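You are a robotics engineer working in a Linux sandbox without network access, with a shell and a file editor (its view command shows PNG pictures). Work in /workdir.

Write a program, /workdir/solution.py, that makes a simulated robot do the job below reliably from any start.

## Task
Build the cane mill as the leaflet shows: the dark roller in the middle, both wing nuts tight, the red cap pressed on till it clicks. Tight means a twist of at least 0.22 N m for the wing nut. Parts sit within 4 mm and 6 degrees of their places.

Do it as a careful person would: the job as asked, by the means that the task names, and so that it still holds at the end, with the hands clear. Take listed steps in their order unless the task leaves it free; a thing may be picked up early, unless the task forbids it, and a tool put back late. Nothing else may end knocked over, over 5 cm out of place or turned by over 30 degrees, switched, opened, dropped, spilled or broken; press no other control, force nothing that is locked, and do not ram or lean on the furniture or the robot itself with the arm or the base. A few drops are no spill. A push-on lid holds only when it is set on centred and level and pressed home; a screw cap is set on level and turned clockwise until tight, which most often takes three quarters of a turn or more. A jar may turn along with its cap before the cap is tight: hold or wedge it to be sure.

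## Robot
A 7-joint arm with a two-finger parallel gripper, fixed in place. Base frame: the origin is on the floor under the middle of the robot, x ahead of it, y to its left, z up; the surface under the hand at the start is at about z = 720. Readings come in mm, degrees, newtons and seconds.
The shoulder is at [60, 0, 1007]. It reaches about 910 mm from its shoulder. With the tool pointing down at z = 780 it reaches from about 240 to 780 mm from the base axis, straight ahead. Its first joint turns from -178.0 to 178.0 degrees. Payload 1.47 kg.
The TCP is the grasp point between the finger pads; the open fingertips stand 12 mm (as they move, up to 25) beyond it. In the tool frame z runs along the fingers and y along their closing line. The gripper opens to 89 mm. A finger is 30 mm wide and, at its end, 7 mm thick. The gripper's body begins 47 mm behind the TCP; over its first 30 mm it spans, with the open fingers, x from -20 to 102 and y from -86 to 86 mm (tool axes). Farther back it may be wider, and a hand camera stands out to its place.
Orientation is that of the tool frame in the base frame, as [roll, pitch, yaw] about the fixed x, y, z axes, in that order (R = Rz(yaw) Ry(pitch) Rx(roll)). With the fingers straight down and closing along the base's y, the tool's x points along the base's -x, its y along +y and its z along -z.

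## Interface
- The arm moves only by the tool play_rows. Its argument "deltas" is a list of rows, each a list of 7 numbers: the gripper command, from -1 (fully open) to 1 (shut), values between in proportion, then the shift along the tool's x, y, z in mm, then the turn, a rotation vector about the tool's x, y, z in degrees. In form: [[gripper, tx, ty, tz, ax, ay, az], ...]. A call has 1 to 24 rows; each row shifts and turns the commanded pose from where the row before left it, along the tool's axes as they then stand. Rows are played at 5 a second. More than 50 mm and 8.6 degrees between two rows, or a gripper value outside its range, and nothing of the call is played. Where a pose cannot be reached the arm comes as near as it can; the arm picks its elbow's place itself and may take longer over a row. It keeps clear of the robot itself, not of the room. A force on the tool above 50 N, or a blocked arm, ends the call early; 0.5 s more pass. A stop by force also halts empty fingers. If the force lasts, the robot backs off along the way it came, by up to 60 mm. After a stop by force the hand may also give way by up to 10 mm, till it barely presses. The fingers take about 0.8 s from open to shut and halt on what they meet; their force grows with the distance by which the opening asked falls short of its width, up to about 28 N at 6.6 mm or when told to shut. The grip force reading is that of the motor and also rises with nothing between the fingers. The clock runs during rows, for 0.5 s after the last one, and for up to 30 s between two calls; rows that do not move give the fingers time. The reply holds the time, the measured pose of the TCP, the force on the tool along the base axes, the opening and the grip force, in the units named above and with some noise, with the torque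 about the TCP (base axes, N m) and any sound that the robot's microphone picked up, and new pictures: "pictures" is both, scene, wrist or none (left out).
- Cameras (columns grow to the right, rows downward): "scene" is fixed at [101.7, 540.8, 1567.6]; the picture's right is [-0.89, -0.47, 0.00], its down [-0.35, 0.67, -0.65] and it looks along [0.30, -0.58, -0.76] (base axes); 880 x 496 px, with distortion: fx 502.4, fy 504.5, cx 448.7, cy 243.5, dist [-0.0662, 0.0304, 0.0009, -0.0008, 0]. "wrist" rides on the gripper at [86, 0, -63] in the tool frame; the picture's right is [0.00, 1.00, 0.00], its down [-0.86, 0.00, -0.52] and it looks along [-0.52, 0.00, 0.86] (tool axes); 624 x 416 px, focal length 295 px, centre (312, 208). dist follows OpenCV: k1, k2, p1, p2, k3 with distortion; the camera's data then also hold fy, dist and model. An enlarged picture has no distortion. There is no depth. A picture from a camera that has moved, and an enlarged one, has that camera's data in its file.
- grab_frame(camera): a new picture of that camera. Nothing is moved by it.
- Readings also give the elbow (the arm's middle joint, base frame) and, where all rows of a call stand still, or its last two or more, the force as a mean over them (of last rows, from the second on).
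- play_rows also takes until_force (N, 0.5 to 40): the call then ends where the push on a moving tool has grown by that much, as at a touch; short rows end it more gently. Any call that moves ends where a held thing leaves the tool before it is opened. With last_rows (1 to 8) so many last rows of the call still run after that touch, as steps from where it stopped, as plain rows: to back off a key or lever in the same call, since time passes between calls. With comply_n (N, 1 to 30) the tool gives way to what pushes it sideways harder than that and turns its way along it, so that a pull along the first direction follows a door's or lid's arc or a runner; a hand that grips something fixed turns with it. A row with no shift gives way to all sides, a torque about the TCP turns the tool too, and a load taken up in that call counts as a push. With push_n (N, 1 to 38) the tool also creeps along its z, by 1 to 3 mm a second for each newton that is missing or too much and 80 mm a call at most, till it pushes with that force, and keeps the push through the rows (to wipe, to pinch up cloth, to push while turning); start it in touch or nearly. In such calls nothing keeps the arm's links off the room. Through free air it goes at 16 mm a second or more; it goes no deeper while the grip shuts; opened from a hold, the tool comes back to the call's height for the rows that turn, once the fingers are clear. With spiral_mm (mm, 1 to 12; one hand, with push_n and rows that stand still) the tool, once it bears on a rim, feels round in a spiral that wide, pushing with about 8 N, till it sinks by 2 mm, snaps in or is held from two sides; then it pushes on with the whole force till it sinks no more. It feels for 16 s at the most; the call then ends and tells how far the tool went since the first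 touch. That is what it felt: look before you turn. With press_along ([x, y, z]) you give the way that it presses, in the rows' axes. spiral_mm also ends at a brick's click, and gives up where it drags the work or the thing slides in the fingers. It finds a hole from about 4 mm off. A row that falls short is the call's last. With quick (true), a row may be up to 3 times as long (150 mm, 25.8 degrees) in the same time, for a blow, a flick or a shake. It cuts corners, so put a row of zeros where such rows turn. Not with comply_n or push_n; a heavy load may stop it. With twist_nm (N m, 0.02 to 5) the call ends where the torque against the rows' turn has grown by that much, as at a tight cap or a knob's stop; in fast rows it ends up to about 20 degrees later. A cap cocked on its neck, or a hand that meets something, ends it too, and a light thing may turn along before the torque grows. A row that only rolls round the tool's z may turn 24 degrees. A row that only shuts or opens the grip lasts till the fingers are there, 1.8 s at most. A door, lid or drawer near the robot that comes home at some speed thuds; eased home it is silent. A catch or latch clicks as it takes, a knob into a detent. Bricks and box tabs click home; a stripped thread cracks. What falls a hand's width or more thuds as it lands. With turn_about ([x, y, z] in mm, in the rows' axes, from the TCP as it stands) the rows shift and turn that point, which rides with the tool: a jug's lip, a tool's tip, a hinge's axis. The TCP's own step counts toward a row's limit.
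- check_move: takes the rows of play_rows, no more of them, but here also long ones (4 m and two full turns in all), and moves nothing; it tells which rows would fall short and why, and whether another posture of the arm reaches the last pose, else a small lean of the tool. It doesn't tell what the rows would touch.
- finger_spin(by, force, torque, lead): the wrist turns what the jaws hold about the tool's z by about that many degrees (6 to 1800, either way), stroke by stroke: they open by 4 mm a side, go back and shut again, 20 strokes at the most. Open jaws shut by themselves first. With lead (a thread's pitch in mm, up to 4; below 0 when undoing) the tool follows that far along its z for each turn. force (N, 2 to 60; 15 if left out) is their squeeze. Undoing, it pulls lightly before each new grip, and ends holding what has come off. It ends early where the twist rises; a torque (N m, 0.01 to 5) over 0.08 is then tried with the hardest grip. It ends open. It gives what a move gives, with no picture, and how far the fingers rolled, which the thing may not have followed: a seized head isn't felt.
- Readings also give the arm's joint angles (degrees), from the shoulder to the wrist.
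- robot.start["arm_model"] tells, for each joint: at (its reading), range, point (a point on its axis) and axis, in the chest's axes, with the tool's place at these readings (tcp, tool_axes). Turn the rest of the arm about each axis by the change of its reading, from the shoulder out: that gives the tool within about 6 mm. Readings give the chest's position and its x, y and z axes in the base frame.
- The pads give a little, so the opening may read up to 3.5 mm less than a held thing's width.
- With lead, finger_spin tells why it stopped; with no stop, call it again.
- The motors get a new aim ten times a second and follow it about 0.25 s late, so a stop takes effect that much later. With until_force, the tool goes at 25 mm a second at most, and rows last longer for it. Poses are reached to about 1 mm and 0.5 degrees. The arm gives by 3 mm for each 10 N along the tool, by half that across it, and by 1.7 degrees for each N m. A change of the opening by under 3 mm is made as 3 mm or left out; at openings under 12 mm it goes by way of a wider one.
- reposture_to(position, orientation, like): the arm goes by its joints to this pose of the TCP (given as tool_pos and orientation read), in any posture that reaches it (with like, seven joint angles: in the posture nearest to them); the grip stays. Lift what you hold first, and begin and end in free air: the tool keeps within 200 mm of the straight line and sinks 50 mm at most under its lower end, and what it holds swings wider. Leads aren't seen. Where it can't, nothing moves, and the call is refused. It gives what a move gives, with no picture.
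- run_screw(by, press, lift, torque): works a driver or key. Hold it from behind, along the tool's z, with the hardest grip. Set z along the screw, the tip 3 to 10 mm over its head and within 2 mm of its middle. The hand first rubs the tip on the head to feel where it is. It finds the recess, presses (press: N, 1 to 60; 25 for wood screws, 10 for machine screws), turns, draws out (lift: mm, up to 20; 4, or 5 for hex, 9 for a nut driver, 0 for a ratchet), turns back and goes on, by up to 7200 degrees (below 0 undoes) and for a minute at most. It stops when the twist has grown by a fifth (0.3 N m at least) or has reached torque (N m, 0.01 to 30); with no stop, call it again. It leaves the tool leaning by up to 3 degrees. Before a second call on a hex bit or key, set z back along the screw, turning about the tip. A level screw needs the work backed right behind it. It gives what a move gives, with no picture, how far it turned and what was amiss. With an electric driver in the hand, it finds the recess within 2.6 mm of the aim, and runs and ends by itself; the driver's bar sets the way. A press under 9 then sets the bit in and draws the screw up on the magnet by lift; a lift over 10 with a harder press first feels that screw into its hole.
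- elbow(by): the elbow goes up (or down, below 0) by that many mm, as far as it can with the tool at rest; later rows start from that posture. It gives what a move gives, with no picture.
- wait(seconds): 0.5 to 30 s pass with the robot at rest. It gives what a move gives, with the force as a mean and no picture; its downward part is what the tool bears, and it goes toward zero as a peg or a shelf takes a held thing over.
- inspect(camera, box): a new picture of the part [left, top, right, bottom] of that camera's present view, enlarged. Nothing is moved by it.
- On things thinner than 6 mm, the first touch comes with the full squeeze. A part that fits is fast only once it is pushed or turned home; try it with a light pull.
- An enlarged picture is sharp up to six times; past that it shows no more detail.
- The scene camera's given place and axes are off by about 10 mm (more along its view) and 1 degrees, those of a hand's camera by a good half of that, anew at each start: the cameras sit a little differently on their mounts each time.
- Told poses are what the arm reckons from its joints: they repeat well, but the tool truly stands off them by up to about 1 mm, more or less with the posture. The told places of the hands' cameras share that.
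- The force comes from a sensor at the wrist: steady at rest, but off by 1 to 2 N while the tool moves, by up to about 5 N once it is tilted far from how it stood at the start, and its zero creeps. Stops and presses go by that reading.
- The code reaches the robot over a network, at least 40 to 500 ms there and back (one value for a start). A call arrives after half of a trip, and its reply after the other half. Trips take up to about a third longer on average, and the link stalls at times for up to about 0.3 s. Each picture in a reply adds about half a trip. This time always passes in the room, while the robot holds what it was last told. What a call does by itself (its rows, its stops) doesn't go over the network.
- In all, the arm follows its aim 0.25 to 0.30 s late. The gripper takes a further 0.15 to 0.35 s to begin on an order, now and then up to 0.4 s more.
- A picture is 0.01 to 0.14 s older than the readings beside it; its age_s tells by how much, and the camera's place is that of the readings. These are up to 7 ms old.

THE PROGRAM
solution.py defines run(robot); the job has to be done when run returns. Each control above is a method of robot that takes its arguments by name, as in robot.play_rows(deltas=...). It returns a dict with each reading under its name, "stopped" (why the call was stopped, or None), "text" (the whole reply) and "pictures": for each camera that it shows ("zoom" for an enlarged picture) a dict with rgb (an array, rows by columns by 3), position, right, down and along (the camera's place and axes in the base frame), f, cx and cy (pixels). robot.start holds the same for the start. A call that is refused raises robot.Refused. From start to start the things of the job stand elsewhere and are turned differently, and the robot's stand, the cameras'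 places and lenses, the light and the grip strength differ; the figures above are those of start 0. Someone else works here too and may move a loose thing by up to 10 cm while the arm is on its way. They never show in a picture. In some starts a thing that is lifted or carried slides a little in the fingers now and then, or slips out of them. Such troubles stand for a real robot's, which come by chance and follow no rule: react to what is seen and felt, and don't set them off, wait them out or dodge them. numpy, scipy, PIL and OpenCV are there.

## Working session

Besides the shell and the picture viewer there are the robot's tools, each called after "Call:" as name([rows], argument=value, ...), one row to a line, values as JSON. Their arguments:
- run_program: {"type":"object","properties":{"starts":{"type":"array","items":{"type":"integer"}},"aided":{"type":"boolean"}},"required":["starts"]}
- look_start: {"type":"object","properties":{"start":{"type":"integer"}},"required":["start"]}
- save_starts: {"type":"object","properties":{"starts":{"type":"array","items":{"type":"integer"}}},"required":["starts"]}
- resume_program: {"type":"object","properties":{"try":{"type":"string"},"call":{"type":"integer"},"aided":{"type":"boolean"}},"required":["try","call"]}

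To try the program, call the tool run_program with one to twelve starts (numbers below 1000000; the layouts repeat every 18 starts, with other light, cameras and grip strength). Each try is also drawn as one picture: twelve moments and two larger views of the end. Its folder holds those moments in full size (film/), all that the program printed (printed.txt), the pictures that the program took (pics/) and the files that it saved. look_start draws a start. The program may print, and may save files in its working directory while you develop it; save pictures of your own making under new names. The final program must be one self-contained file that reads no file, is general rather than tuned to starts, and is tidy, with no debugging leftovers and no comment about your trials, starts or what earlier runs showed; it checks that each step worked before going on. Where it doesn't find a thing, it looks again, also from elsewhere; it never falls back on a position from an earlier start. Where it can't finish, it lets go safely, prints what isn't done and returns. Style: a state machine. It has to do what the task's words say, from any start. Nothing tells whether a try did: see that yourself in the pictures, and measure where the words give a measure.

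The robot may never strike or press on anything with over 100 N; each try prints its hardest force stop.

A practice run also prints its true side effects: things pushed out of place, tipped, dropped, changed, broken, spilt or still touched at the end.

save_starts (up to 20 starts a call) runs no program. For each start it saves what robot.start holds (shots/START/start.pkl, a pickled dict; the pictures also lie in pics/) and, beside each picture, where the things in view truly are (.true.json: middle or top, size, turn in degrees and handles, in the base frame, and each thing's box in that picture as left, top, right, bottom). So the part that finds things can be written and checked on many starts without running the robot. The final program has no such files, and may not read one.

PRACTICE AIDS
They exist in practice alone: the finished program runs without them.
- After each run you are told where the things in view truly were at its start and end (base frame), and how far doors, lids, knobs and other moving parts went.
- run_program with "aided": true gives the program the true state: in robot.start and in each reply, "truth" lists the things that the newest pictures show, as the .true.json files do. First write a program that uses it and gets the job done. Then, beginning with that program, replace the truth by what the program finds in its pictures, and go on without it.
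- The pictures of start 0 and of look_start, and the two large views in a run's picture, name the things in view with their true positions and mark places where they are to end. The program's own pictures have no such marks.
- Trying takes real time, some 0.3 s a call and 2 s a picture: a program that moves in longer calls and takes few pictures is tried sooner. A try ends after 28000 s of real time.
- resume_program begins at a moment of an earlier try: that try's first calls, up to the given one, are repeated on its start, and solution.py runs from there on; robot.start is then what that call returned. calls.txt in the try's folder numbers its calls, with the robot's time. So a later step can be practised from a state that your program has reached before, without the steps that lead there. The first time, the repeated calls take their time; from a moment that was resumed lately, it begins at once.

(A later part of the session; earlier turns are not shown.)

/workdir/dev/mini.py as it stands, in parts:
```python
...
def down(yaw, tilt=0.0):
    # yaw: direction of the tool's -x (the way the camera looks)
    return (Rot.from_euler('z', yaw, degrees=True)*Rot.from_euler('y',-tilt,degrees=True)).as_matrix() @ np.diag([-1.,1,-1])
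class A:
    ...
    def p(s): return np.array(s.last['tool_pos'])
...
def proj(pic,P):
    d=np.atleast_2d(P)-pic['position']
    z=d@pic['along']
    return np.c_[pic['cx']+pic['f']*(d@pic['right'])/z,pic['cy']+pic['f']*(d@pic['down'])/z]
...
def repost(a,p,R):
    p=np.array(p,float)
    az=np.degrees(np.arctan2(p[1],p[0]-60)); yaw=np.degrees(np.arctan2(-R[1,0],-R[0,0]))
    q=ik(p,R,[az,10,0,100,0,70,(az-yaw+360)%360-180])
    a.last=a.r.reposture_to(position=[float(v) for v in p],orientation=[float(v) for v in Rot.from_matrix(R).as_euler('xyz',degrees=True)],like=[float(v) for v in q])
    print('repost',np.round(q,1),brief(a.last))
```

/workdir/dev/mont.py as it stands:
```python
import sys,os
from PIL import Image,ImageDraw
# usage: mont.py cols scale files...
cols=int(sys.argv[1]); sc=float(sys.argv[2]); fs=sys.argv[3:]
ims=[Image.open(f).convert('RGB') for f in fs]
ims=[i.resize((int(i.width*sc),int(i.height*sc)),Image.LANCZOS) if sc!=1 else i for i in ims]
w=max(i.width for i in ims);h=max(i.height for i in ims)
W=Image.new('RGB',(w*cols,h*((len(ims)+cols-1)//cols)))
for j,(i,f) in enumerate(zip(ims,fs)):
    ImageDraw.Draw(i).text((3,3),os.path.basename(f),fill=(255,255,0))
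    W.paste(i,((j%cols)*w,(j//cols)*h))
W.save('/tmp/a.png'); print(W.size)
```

```bash
cd /workdir; d=$(ls -d runs/*|tail -1); cat $d/printed.txt;  python3 dev/mont.py 2 1 $d/pics/*_zoom.png
```

```text
repost [  0.   -6.8  -0.  118.9  -0.   67.9  90. ] t=1.9 p=[500.4, 0.6, 999.6] o=[179.7, -0.2, -90.0] F=[0.3, 0.1, -0.4] T=[-0.02, 0.05, 0.0] w=88.8 g=0.0 q=[-2.9, -6.5, 2.9, 118.6, 0.2, 68.1, 89.9] st=None
[-1, 0, 0, 0, 0, 0, 0] 1 2.8 [500.1, 0.5, 1000.2] [179.8, -0.1, -90.2] [-3.0, -6.6, 2.9, 118.6, 0.3, 68.2, 90.0] 2.3
[-1, 0.2, 0, 0, 0, 0, 0] 1 3.7 [500.2, 0.5, 1000.2] [179.8, -0.1, -90.2] [-3.0, -6.6, 2.9, 118.6, 0.3, 68.2, 90.0] 3.4
[-1, 0.2, 0, 0, 0, 0, 0] 1 4.5 [500.2, 0.5, 1000.2] [179.8, -0.1, -90.2] [-3.0, -6.6, 2.9, 118.6, 0.3, 68.2, 90.0] 4.5
[-1, 0.2, 0, 0, 0, 0, 0] 1 5.4 [499.8, -1.0, 1000.2] [179.8, -0.1, -90.2] [-3.0, -6.7, 2.8, 118.7, 0.3, 68.2, 89.9] 5.5
[-1, 0.2, 0, 0, 0, 0, 0] 1 6.3 [499.9, -0.9, 1000.2] [179.8, -0.1, -90.2] [-3.0, -6.7, 2.8, 118.7, 0.2, 68.2, 89.9] 6.9
[-1, 0.2, 0, 0, 0, 0, 0] 1 7.2 [499.9, -0.9, 1000.2] [179.8, -0.1, -90.2] [-3.0, -6.7, 2.8, 118.7, 0.2, 68.2, 89.9] 7.8
[-1, 0.2, 0, 0, 0, 0, 0] 1 8.0 [499.9, -0.9, 1000.2] [179.8, -0.1, -90.2] [-3.0, -6.7, 2.8, 118.7, 0.2, 68.2, 89.9] 8.7
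[-1, 0.2, 0, 0, 0, 0, 0] 1 8.9 [499.9, -0.9, 1000.2] [179.8, -0.1, -90.2] [-3.0, -6.7, 2.8, 118.7, 0.2, 68.2, 89.9] 9.6
[-1, 0.2, 0, 0, 0, 0, 0] 1 9.8 [500.4, -2.0, 1000.0] [179.8, -0.1, -90.2] [-3.1, -6.6, 2.8, 118.6, 0.2, 68.2, 89.8] 10.5
[-1, 0.2, 0, 0, 0, 0, 0] 1 10.7 [500.4, -1.9, 1000.0] [179.8, -0.1, -90.2] [-3.1, -6.6, 2.8, 118.6, 0.2, 68.2, 89.8] 11.4
[-1, 0.2, 0, 0, 0, 0, 0] 1 11.6 [500.4, -1.9, 1000.0] [179.8, -0.1, -90.2] [-3.1, -6.6, 2.8, 118.6, 0.2, 68.2, 89.8] 12.8
[-1, 0.2, 0, 0, 0, 0, 0] 1 12.4 [500.4, -1.9, 1000.0] [179.8, -0.1, -90.2] [-3.1, -6.6, 2.8, 118.6, 0.2, 68.2, 89.8] 13.7
[-1, 0.2, 0, 0, 0, 0, 0] 1 13.3 [500.4, -1.9, 1000.0] [179.8, -0.1, -90.2] [-3.1, -6.6, 2.8, 118.6, 0.2, 68.2, 89.8] 14.7
[-1, -0.5, 0, 0, 0, 0, 0] 1 14.2 [500.4, -1.9, 1000.0] [179.8, -0.1, -90.2] [-3.1, -6.6, 2.8, 118.6, 0.2, 68.2, 89.8] 15.8
[-1, -0.5, 0, 0, 0, 0, 0] 1 15.1 [500.4, -1.9, 1000.0] [179.8, -0.1, -90.2] [-3.1, -6.6, 2.8, 118.6, 0.2, 68.2, 89.8] 16.9
[-1, -0.5, 0, 0, 0, 0, 0] 1 15.9 [499.9, -1.1, 1000.3] [179.8, -0.1, -90.2] [-3.0, -6.7, 2.8, 118.7, 0.2, 68.2, 89.9] 18.0
[-1, -0.5, 0, 0, 0, 0, 0] 1 16.8 [500.0, -1.2, 1000.3] [179.8, -0.1, -90.2] [-3.0, -6.7, 2.8, 118.7, 0.2, 68.2, 89.9] 19.4
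[-1, -0.5, 0, 0, 0, 0, 0] 1 17.7 [500.1, 0.5, 1000.2] [179.8, -0.1, -90.2] [-3.0, -6.6, 2.9, 118.6, 0.3, 68.2, 90.1] 21.2
[-1, -0.5, 0, 0, 0, 0, 0] 1 18.6 [500.1, 0.3, 1000.2] [179.8, -0.1, -90.2] [-3.0, -6.6, 2.9, 118.6, 0.3, 68.2, 90.0] 22.5
[-1, 0, 0.5, 0, 0, 0, 0] 1 19.4 [500.1, 0.3, 1000.2] [179.8, -0.1, -90.2] [-3.0, -6.6, 2.9, 118.6, 0.3, 68.2, 90.0] 23.7
[-1, 0, 0.5, 0, 0, 0, 0] 1 20.3 [499.0, 0.8, 1000.0] [179.8, -0.1, -90.2] [-2.9, -6.9, 2.9, 118.9, 0.3, 68.1, 90.1] 24.4
[-1, 0, 0.5, 0, 0, 0, 0] 1 21.2 [499.1, 0.8, 1000.0] [179.8, -0.1, -90.2] [-2.9, -6.8, 2.9, 118.9, 0.3, 68.2, 90.1] 25.7
[-1, 0, 0.5, 0, 0, 0, 0] 1 22.1 [498.1, 0.3, 1000.1] [179.8, -0.1, -90.2] [-3.0, -7.0, 2.9, 119.1, 0.3, 68.1, 90.0] 27.0
[-1, 0, 0.5, 0, 0, 0, 0] 1 22.9 [498.1, 0.4, 1000.1] [179.8, -0.1, -90.2] [-3.0, -7.0, 2.9, 119.1, 0.3, 68.1, 90.0] 27.8
[-1, 0, 0.5, 0, 0, 0, 0] 1 23.8 [496.8, 0.7, 1000.4] [179.8, -0.1, -90.2] [-2.9, -7.3, 2.9, 119.4, 0.3, 68.1, 90.1] 28.7
[-1, 0, -0.5, 0, 0, 0, 0] 1 24.7 [498.3, 0.1, 1000.1] [179.8, -0.1, -90.2] [-3.0, -7.0, 2.9, 119.1, 0.3, 68.2, 90.0] 29.5
[-1, 0, -0.5, 0, 0, 0, 0] 1 25.6 [498.2, 0.1, 1000.1] [179.8, -0.1, -90.2] [-3.0, -7.0, 2.9, 119.1, 0.3, 68.1, 90.0] 30.3
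[-1, 0, -0.5, 0, 0, 0, 0] 1 26.4 [499.0, 0.8, 1000.2] [179.8, -0.1, -90.2] [-2.9, -6.8, 3.0, 118.9, 0.3, 68.2, 90.1] 31.0
[-1, 0, -0.5, 0, 0, 0, 0] 1 27.3 [499.0, 0.8, 1000.2] [179.8, -0.1, -90.2] [-2.9, -6.8, 2.9, 118.9, 0.3, 68.1, 90.1] 32.2
[-1, 0, -0.5, 0, 0, 0, 0] 1 28.2 [499.0, 0.8, 1000.2] [179.8, -0.1, -90.2] [-2.9, -6.8, 2.9, 118.9, 0.3, 68.1, 90.1] 33.1
[-1, 0, -0.5, 0, 0, 0, 0] 1 29.1 [500.1, 0.2, 1000.3] [179.8, -0.1, -90.2] [-3.0, -6.6, 2.9, 118.6, 0.3, 68.2, 90.0] 34.0
[-1, 0, 0, 0.5, 0, 0, 0] 1 30.0 [500.5, 0.4, 999.3] [179.8, -0.1, -90.2] [-3.0, -6.5, 2.9, 118.7, 0.3, 68.0, 90.0] 34.9
[-1, 0, 0, 0.5, 0, 0, 0] 1 30.8 [500.4, 0.4, 999.2] [179.8, -0.1, -90.2] [-3.0, -6.5, 2.9, 118.8, 0.3, 68.0, 90.0] 35.7
[-1, 0, 0, 0.5, 0, 0, 0] 1 31.7 [500.4, 0.4, 998.2] [179.8, -0.1, -90.2] [-3.0, -6.5, 2.9, 118.9, 0.3, 67.8, 90.0] 36.4
[-1, 0, 0, 0.5, 0, 0, 0] 1 32.6 [500.3, 0.3, 998.3] [179.8, -0.1, -90.2] [-3.0, -6.5, 2.9, 118.9, 0.3, 67.8, 90.0] 37.5
[-1, 0, 0, -0.5, 0, 0, 0] 1 33.5 [500.3, 0.4, 998.3] [179.8, -0.1, -90.2] [-3.0, -6.5, 2.9, 118.9, 0.3, 67.8, 90.0] 38.3
[-1, 0, 0, -0.5, 0, 0, 0] 1 34.3 [500.2, 0.5, 999.3] [179.8, -0.1, -90.2] [-3.0, -6.5, 2.9, 118.7, 0.3, 68.0, 90.0] 39.0
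[-1, 0, 0, -0.5, 0, 0, 0] 1 35.2 [500.3, 0.5, 999.3] [179.8, -0.1, -90.2] [-3.0, -6.5, 2.9, 118.7, 0.3, 68.0, 90.0] 39.6
[-1, 0, 0, -0.5, 0, 0, 0] 1 36.1 [500.4, 0.4, 1000.5] [179.8, -0.1, -90.2] [-3.0, -6.6, 2.9, 118.6, 0.3, 68.2, 90.0] 40.9
[-1, 0, 1, 0, 0, 0, 0] 1 37.0 [499.1, 0.9, 1000.5] [179.8, -0.1, -90.2] [-2.9, -6.8, 3.0, 118.9, 0.3, 68.2, 90.1] 42.1
[-1, 0, 1, 0, 0, 0, 0] 1 37.9 [497.8, 0.4, 1000.2] [179.8, -0.1, -90.2] [-3.0, -7.0, 2.9, 119.1, 0.3, 68.2, 90.0] 43.2
[-1, 0, 1, 0, 0, 0, 0] 1 38.8 [496.9, 0.9, 1000.2] [179.8, -0.1, -90.2] [-2.9, -7.3, 2.9, 119.3, 0.3, 68.1, 90.1] 43.9
[-1, 0, -1, 0, 0, 0, 0] 1 39.6 [498.0, 0.3, 1000.3] [179.8, -0.1, -90.2] [-3.0, -7.0, 2.9, 119.0, 0.3, 68.2, 90.0] 44.6
[-1, 0, -1, 0, 0, 0, 0] 1 40.5 [498.9, 0.8, 1000.3] [179.8, -0.1, -90.2] [-2.9, -6.8, 3.0, 118.9, 0.3, 68.2, 90.1] 45.5
[-1, 0, -1, 0, 0, 0, 0] 1 41.4 [500.3, 0.2, 1000.2] [179.8, -0.1, -90.2] [-3.0, -6.6, 2.9, 118.6, 0.3, 68.2, 90.0] 46.4
[-1, 0, 0, 0, 0, 0, 0.2] 1 42.3 [500.3, 0.3, 1000.3] [179.8, -0.1, -90.2] [-3.0, -6.6, 2.9, 118.6, 0.3, 68.2, 90.0] 47.3
[-1, 0, 0, 0, 0, 0, 0.2] 1 43.1 [500.3, 0.3, 1000.3] [179.8, -0.1, -90.2] [-3.0, -6.6, 2.9, 118.6, 0.3, 68.2, 90.0] 48.5
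[-1, 0, 0, 0, 0, 0, 0.2] 1 44.0 [500.3, 0.3, 1000.3] [179.8, -0.1, -90.7] [-3.0, -6.6, 3.0, 118.6, 0.3, 68.2, 90.6] 49.4
[-1, 0, 0, 5, 0, 0, 0] 5 45.7 [500.6, 0.4, 979.9] [179.8, -0.1, -90.7] [-3.0, -5.8, 3.0, 121.1, 0.2, 64.8, 90.6] 51.1
[-1, 0, 0, -5, 0, 0, 0] 5 47.4 [500.1, 0.7, 1000.3] [179.8, -0.1, -90.7] [-3.0, -6.6, 3.0, 118.7, 0.3, 68.1, 90.5] 52.8
[-1, 0, 0, 5, 0, 0, 0] 5 49.0 [500.1, 0.5, 979.7] [179.8, -0.1, -90.7] [-3.0, -5.8, 3.0, 121.2, 0.2, 64.8, 90.6] 55.2
[-1, 0, 0, -5, 0, 0, 0] 5 50.7 [500.1, 0.4, 1000.3] [179.8, -0.1, -90.7] [-3.0, -6.7, 3.0, 118.7, 0.3, 68.1, 90.6] 57.3
[-1, 0, 0, 5, 0, 0, 0] 5 52.4 [499.9, 0.4, 979.8] [179.8, -0.1, -90.7] [-3.0, -5.8, 3.0, 121.2, 0.2, 64.8, 90.6] 59.3
[-1, 0, 0, -5, 0, 0, 0] 5 54.1 [500.2, 0.7, 1000.1] [179.8, -0.1, -90.7] [-3.0, -6.7, 3.0, 118.7, 0.3, 68.1, 90.6] 61.2
[-1, 0, 0, 0, 0, 0, 0] 1 57.3 [379.4, 229.5, 1049.8] [-179.8, 46.2, -51.8] [7.4, -6.1, 3.8, 117.5, 40.6, 93.0, 56.0] 64.2
[0.2, 0, 0, 0, 0, 0, 0] 1 59.2 [379.5, 229.5, 1049.9] [-179.8, 46.2, -51.8] [7.4, -6.1, 3.8, 117.4, 40.6, 93.0, 56.0] 67.9
[0.75, 0, 0, 0, 0, 0, 0] 1 60.9 [379.5, 229.5, 1049.9] [-179.8, 46.2, -51.8] [7.4, -6.1, 3.8, 117.5, 40.6, 93.0, 56.0] 71.0
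[0.75, 0, 0, 0, 0, 0, 0] 1 65.2 [379.4, 229.9, 1049.6] [133.9, 0.0, -141.8] [4.6, -6.0, 6.6, 117.2, 40.6, 93.2, 146.0] 77.7
(1760, 994)
```

View /tmp/a.png

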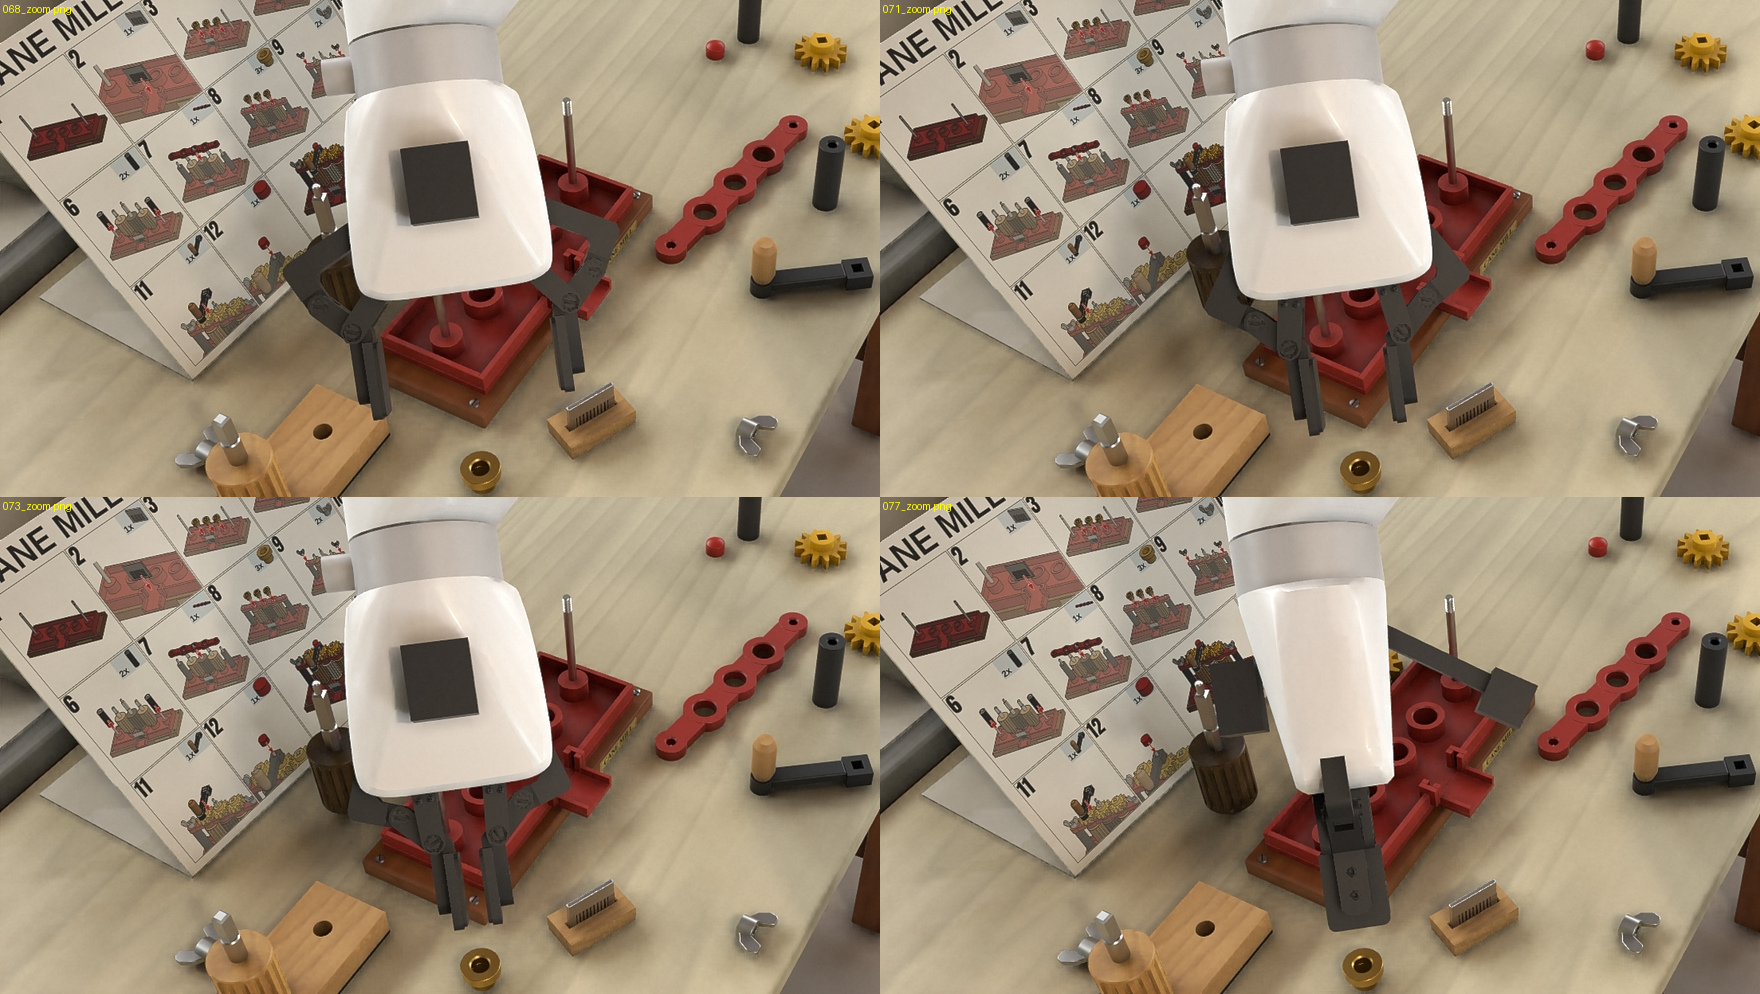

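```bash
cd /workdir; cat >> dev/mini.py <<'E'
def wrap(a): return (a+180)%360-180
def yaw_of(R): return np.degrees(np.arctan2(-R[0,1],R[1,1]))
def travel(a,p,yaw,**kw):
    p0=a.p; p=np.array(p,float); y0=yaw_of(a.R)
    az0=np.degrees(np.arctan2(p0[1],p0[0]-60)); az1=np.degrees(np.arctan2(p[1],p[0]-60))
    dy=(az1-az0)-(wrap(az1-yaw+180)-wrap(az0-y0+180))
    n=int(max(1,np.ceil(np.linalg.norm(p-p0)/40),np.ceil(abs(dy)/8)))
    rows=[];Rp=a.R
    for i in range(1,n+1):
        Rn=down(y0+dy*i/n)
        rows.append([a.g,*(Rp.T@(p-p0)/n),*Rot.from_matrix(Rp.T@Rn).as_rotvec(degrees=True)]);Rp=Rn
    rows+=[[a.g,0,0,0,0,0,0]]*2
    rows=[[float(v) for v in r] for r in rows]
    for i in range(0,len(rows),24): a.last=a.r.play_rows(deltas=rows[i:i+24],**kw)
def wristcam(a):
    R=a.R
    return dict(position=a.p+R@[86,0,-63],right=R[:,1],down=R@[-.855,0,-.518],along=R@[-.518,0,.855],f=295.3,cx=312,cy=208)
E
cat dev/mini.py > solution.py; cat >> solution.py <<'E'
def run(robot):
    a=A(robot); out=[]
    repost(a,[450,-200,1050],down(90))
    def snap(name,P,size):
        c=wristcam(a);u=proj(c,np.array(P,float))[0]; z=(np.array(P)-c['position'])@c['along']
        h=max(35,size*295/z/2); w=h*1.5
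        u[0]=np.clip(u[0],w,624-w);u[1]=np.clip(u[1],h,416-h)
        r=robot.inspect(camera='wrist',box=[int(u[0]-w),int(u[1]-h),int(u[0]+w),int(u[1]+h)])
        out.append(dict(name=name,pic=r['pictures']['zoom'],state={k:v for k,v in a.last.items() if k!='pictures'},truth=r.get('truth')))
        print(len(out)-1,name,a.last['tool_pos'],a.last['orientation'],[t for t in r.get('truth',[]) if name in t['name']][:1])
    def view(name,P,size,yaw,ang,z=915):
        d=(z+63-P[2])*np.tan(np.radians(ang))-86
        travel(a,[P[0]-d*np.cos(np.radians(yaw)),P[1]-d*np.sin(np.radians(yaw)),z],yaw)
        snap(name,P,size)
    def full(name):
        r=robot.grab_frame(camera='wrist'); out.append(dict(name=name,pic=r['pictures']['wrist'],state={k:v for k,v in a.last.items() if k!='pictures'},truth=r.get('truth')))
    B=[585,-45,750]
    for yaw in [90,180,270]:
        view('base',B,190,yaw,15,z=1010 if yaw==180 else 950); full('full')
    view('base',B,170,20,45); full('full'); snap('spout',[530,-45,750],70)
    view('base',B,170,90,40); full('full'); snap('spout',[530,-45,750],70); snap('stud',[585,-150,830],70)
    view('base',[530,-45,750],70,90,3,z=900)
    for name,P,size in [('crank',[344,-206,735],110),('beam',[459,-288,726],190),('pillar',[373,-313,757],100),('gear',[366,-419,731],70),('cap',[553,-440,726],60),('wing',[316,-24,729],60),('strainer',[440,26,744],70),('bush',[347,184,731],50),('pale',[516,271,786],150),('king',[695,15,798],170),('wing',[700,180,729],60)]:
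        az=np.degrees(np.arctan2(P[1],P[0]-60))
        z=915 if P[1]>0 else 860
        view(name,P,size,az+90,5,z=z+(60 if name in('pale','king','beam') else 0)); view(name,P,size,az+90,48,z=915 if P[1]>-100 or name=='beam' else z)
        if name=='wing' and P[0]<400: view(name,P,size,az+180,48)
    pickle.dump(out,open('views.pkl','wb'))
E
```

```text
(no output)
```

Call:
run_program(starts=[0], aided=true)

```text
start 0: the program ran to its end; ended at 93 s after 68 calls; force stops 0; side effects: none; picture: runs/007_start0/film.png
truly, at the start (base frame, mm): pale roller middle [516.0, 271.0, 786.0], turned 123.0 degrees; brass bush middle [480.0, 371.0, 731.0], turned 58.0 degrees; brass bush middle [491.0, 115.0, 731.0], turned 29.0 degrees; brass bush middle [407.0, 152.0, 731.0], turned 77.0 degrees; black pillar middle [373.0, -313.0, 757.0], turned 19.0 degrees; brass bush middle [347.0, 184.0, 731.0], turned -88.0 degrees; brass bush middle [466.0, 187.0, 731.0], turned 78.0 degrees; brass bush middle [411.0, 220.0, 731.0], turned -63.0 degrees; dark king roller middle [695.0, 15.0, 798.0], turned -158.0 degrees; red head beam middle [459.0, -288.0, 726.0], turned -99.0 degrees; yellow gear middle [683.0, -197.0, 731.0], turned 127.0 degrees; yellow gear middle [366.0, -419.0, 731.0], turned -114.0 degrees; black pillar middle [552.0, -520.0, 757.0], turned -103.0 degrees; yellow gear middle [467.0, -525.0, 731.0], turned 37.0 degrees; mill crank middle [344.0, -206.0, 751.0], turned 36.0 degrees; juice strainer middle [440.0, 26.0, 744.0], turned -116.0 degrees
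truly, at the end (base frame, mm): pale roller middle [516.0, 271.0, 786.0], turned 123.0 degrees; brass bush middle [480.0, 371.0, 731.0], turned 58.0 degrees; brass bush middle [491.0, 115.0, 731.0], turned 29.0 degrees; brass bush middle [407.0, 152.0, 731.0], turned 77.0 degrees; black pillar middle [373.0, -313.0, 757.0], turned 19.0 degrees; brass bush middle [347.0, 184.0, 731.0], turned -88.0 degrees; brass bush middle [466.0, 187.0, 731.0], turned 78.0 degrees; brass bush middle [411.0, 220.0, 731.0], turned -63.0 degrees; dark king roller middle [695.0, 15.0, 798.0], turned -158.0 degrees; red head beam middle [459.0, -288.0, 726.0], turned -99.0 degrees; yellow gear middle [683.0, -197.0, 731.0], turned 127.0 degrees; yellow gear middle [366.0, -419.0, 731.0], turned -114.0 degrees; mill crank middle [344.0, -206.0, 751.0], turned 36.0 degrees; juice strainer middle [440.0, 26.0, 744.0], turned -116.0 degrees; pale roller middle [620.0, 225.0, 793.0], turned -90.0 degrees; wing nut middle [316.0, -24.0, 729.0], turned -92.0 degrees
0] [-179.9, 0.0, -135.4] [{'name': 'black pillar', 'centre': [373.0, -313.0, 757.0], 'size': [25.0, 25.0, 75.0], 'yaw': 19.0, 'tilt': 0, 'foot_top_z': [720.0, 795.0]}]
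20 gear [422.8, -377.6, 859.6] [179.6, 0.2, -143.7] [{'name': 'yellow gear', 'centre': [683.0, -197.0, 731.0], 'size': [58.0, 58.0, 22.0], 'yaw': 127.0, 'tilt': 0, 'foot_top_z': [720.0, 742.0]}]
21 gear [262.3, -494.5, 860.7] [-179.9, 0.0, -143.8] [{'name': 'yellow gear', 'centre': [683.0, -197.0, 731.0], 'size': [58.0, 58.0, 22.0], 'yaw': 127.0, 'tilt': 0, 'foot_top_z': [720.0, 742.0]}]
22 cap [599.6, -388.9, 859.1] [-179.7, -0.1, -131.8] []
23 cap [464.1, -539.8, 860.0] [179.8, 0.0, -131.8] []
24 wing [321.6, 45.0, 859.9] [179.9, -0.1, -95.6] []
25 wing [299.6, -214.4, 914.8] [179.9, 0.1, -95.1] []
26 wing [505.4, -41.1, 915.3] [-179.9, -0.2, -5.3] []
27 strainer [435.9, 91.2, 915.9] [-179.9, 0.1, -86.1] [{'name': 'juice strainer', 'centre': [440.0, 26.0, 744.0], 'size': [45.0, 4.0, 38.0], 'yaw': -116.0, 'tilt': 0, 'foot_top_z': [725.0, 763.0]}]
28 strainer [451.5, -148.2, 915.7] [-180.0, 0.0, -86.1] [{'name': 'juice strainer', 'centre': [440.0, 26.0, 744.0], 'size': [45.0, 4.0, 38.0], 'yaw': -116.0, 'tilt': 0, 'foot_top_z': [725.0, 763.0]}]
29 bush [312.3, 238.6, 913.5] [179.6, 0.1, -57.5] [{'name': 'brass bush', 'centre': [480.0, 371.0, 731.0], 'size': [32.0, 32.0, 23.0], 'yaw': 58.0, 'tilt': 0, 'foot_top_z': [720.0, 743.0]}]
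30 bush [449.5, 25.5, 916.0] [-179.9, -0.3, -57.4] [{'name': 'brass bush', 'centre': [480.0, 371.0, 731.0], 'size': [32.0, 32.0, 23.0], 'yaw': 58.0, 'tilt': 0, 'foot_top_z': [720.0, 743.0]}]
31 pale [482.2, 326.4, 975.3] [-180.0, 0.1, -59.2] [{'name': 'pale roller', 'centre': [516.0, 271.0, 786.0], 'size': [48.0, 48.0, 132.0], 'yaw': 123.0, 'tilt': 0, 'foot_top_z': [720.0, 852.0]}]
32 pale [581.5, 161.9, 915.0] [-180.0, 0.0, -59.2] [{'name': 'pale roller', 'centre': [516.0, 271.0, 786.0], 'size': [48.0, 48.0, 132.0], 'yaw': 123.0, 'tilt': 0, 'foot_top_z': [720.0, 852.0]}]
33 king [693.4, 79.9, 975.9] [-179.9, 0.2, -88.7] [{'name': 'dark king roller', 'centre': [695.0, 15.0, 798.0], 'size': [48.0, 48.0, 156.0], 'yaw': -158.0, 'tilt': 0, 'foot_top_z': [720.0, 876.0]}]
34 king [697.8, -98.9, 915.6] [-179.9, 0.0, -88.7] [{'name': 'dark king roller', 'centre': [695.0, 15.0, 798.0], 'size': [48.0, 48.0, 156.0], 'yaw': -158.0, 'tilt': 0, 'foot_top_z': [720.0, 876.0]}]
35 wing [681.4, 241.9, 912.9] [179.9, 0.0, -74.2] []
36 wing [751.9, -4.2, 915.9] [179.9, -0.1, -74.3] []
```

```bash
cd /workdir; d=runs/007_start0; ls $d; cp $d/views.pkl dev/views0.pkl; cat > dev/showv.py <<'E'
import sys,pickle
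from PIL import Image,ImageDraw
V=pickle.load(open(sys.argv[1],'rb')); cols=int(sys.argv[2]); ids=[int(i) for i in sys.argv[3:]]
w,h=624,416
W=Image.new('RGB',(w*cols,h*((len(ids)+cols-1)//cols)))
for j,i in enumerate(ids):
    im=Image.fromarray(V[i]['pic']['rgb']); ImageDraw.Draw(im).text((3,3),f"{i} {V[i]['name']}",fill=(255,255,0))
    W.paste(im,((j%cols)*w,(j//cols)*h))
W.save('/tmp/a.png')
E
python3 dev/showv.py dev/views0.pkl 3 0 2 4 6 8 9 11 12 13; python3 - <<'E'
import pickle
V=pickle.load(open('/workdir/dev/views0.pkl','rb'))
S={}
for v in V:
    for t in v['truth']: S[(t['name'],tuple(t['centre']))]=t
for k,t in S.items():
    if k[0] in('wing nut','pale roller') or not any(n in k[0] for n in ['bush','gear','pillar','king','beam','crank','strainer']): print(t)
E
```

```text
calls.txt
film
film.png
pics
printed.txt
solution.py
views.pkl
{'name': 'pale roller', 'centre': [516.0, 271.0, 786.0], 'size': [48.0, 48.0, 132.0], 'yaw': 123.0, 'tilt': 0, 'foot_top_z': [720.0, 852.0]}
```

View /tmp/a.png

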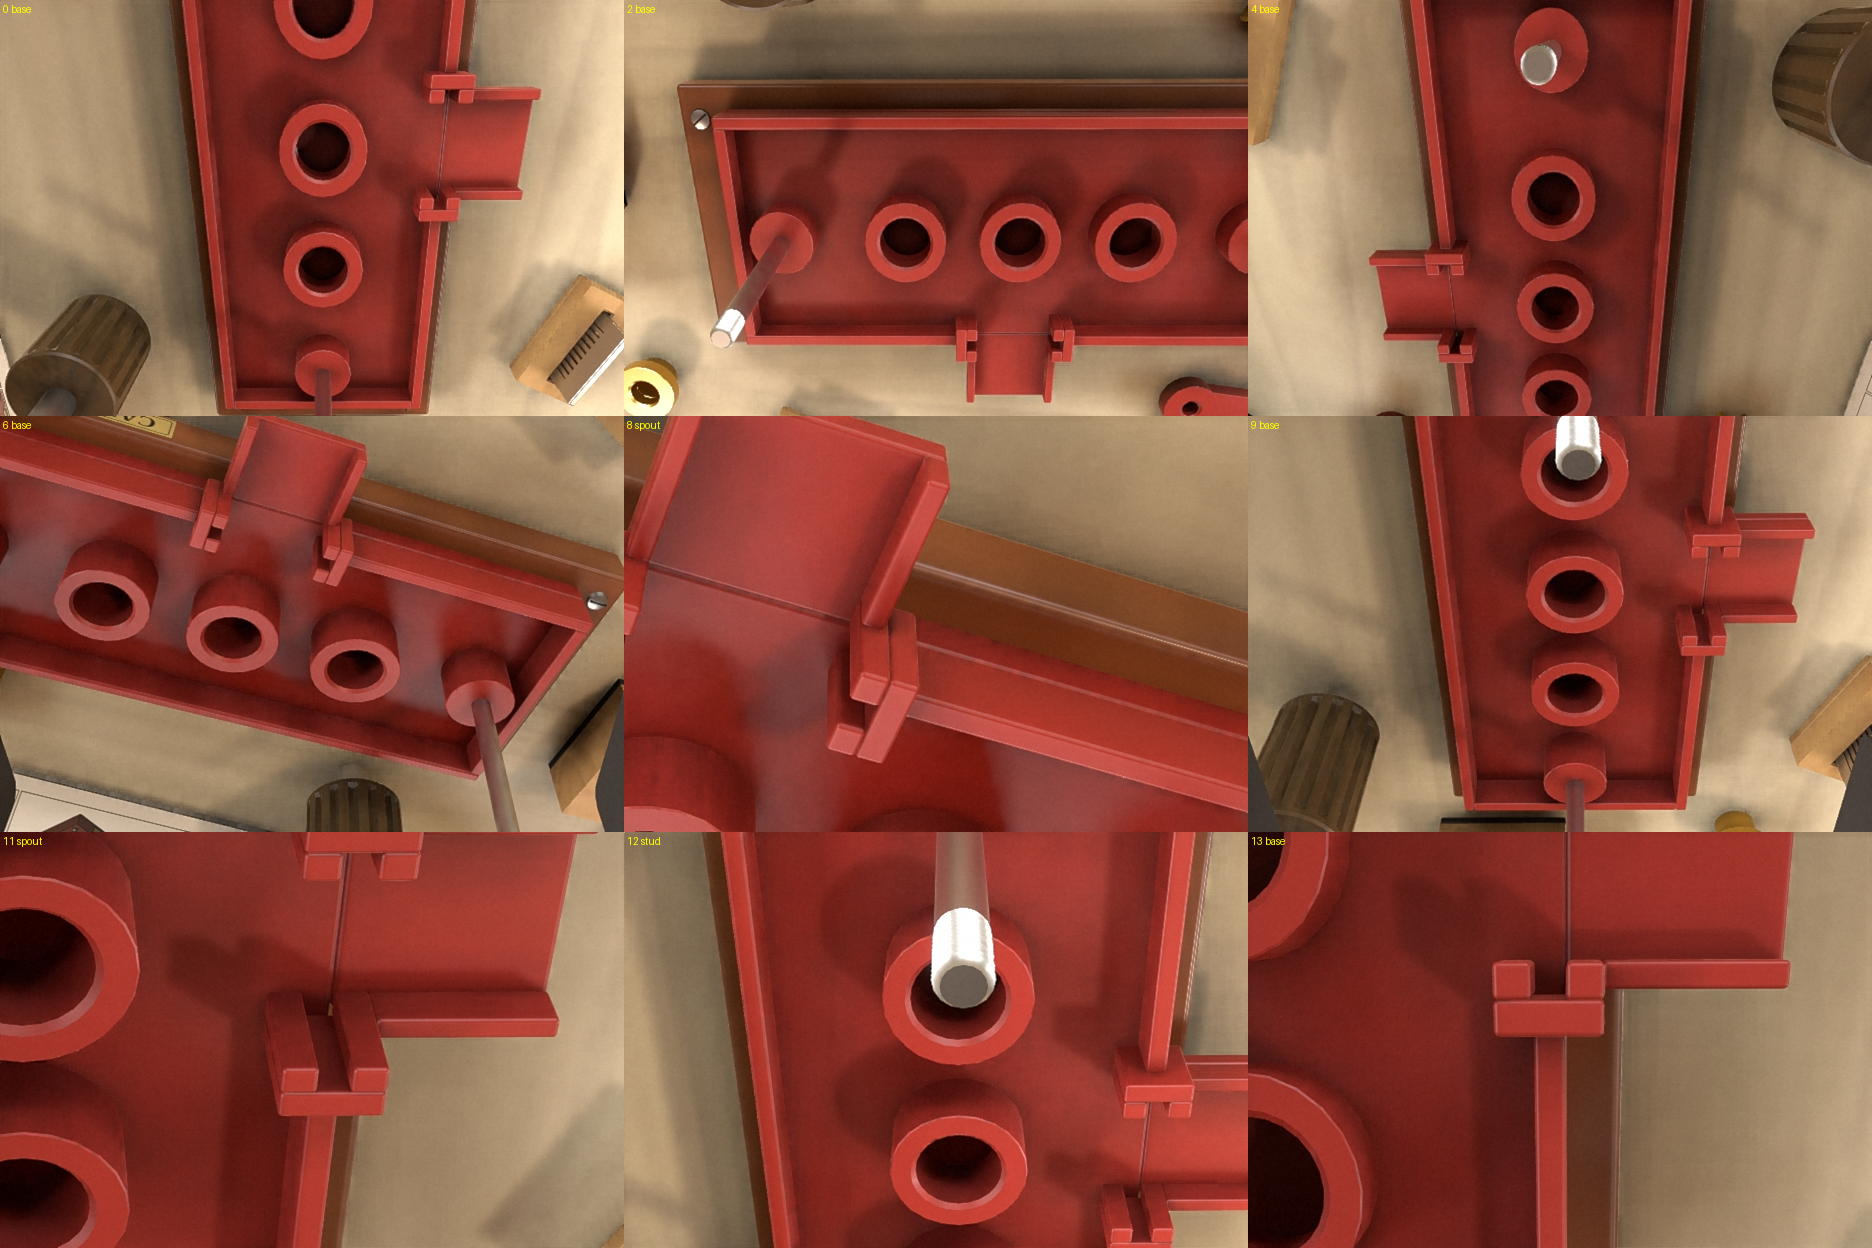

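```bash
cd /workdir; python3 dev/showv.py dev/views0.pkl 3 14 15 16 18 19 20 21 22 23; cp /tmp/a.png /tmp/b.png;  python3 dev/showv.py dev/views0.pkl 3 24 25 26 27 28 30 32 33 34 29 35 36
```

```text
(no output)
```

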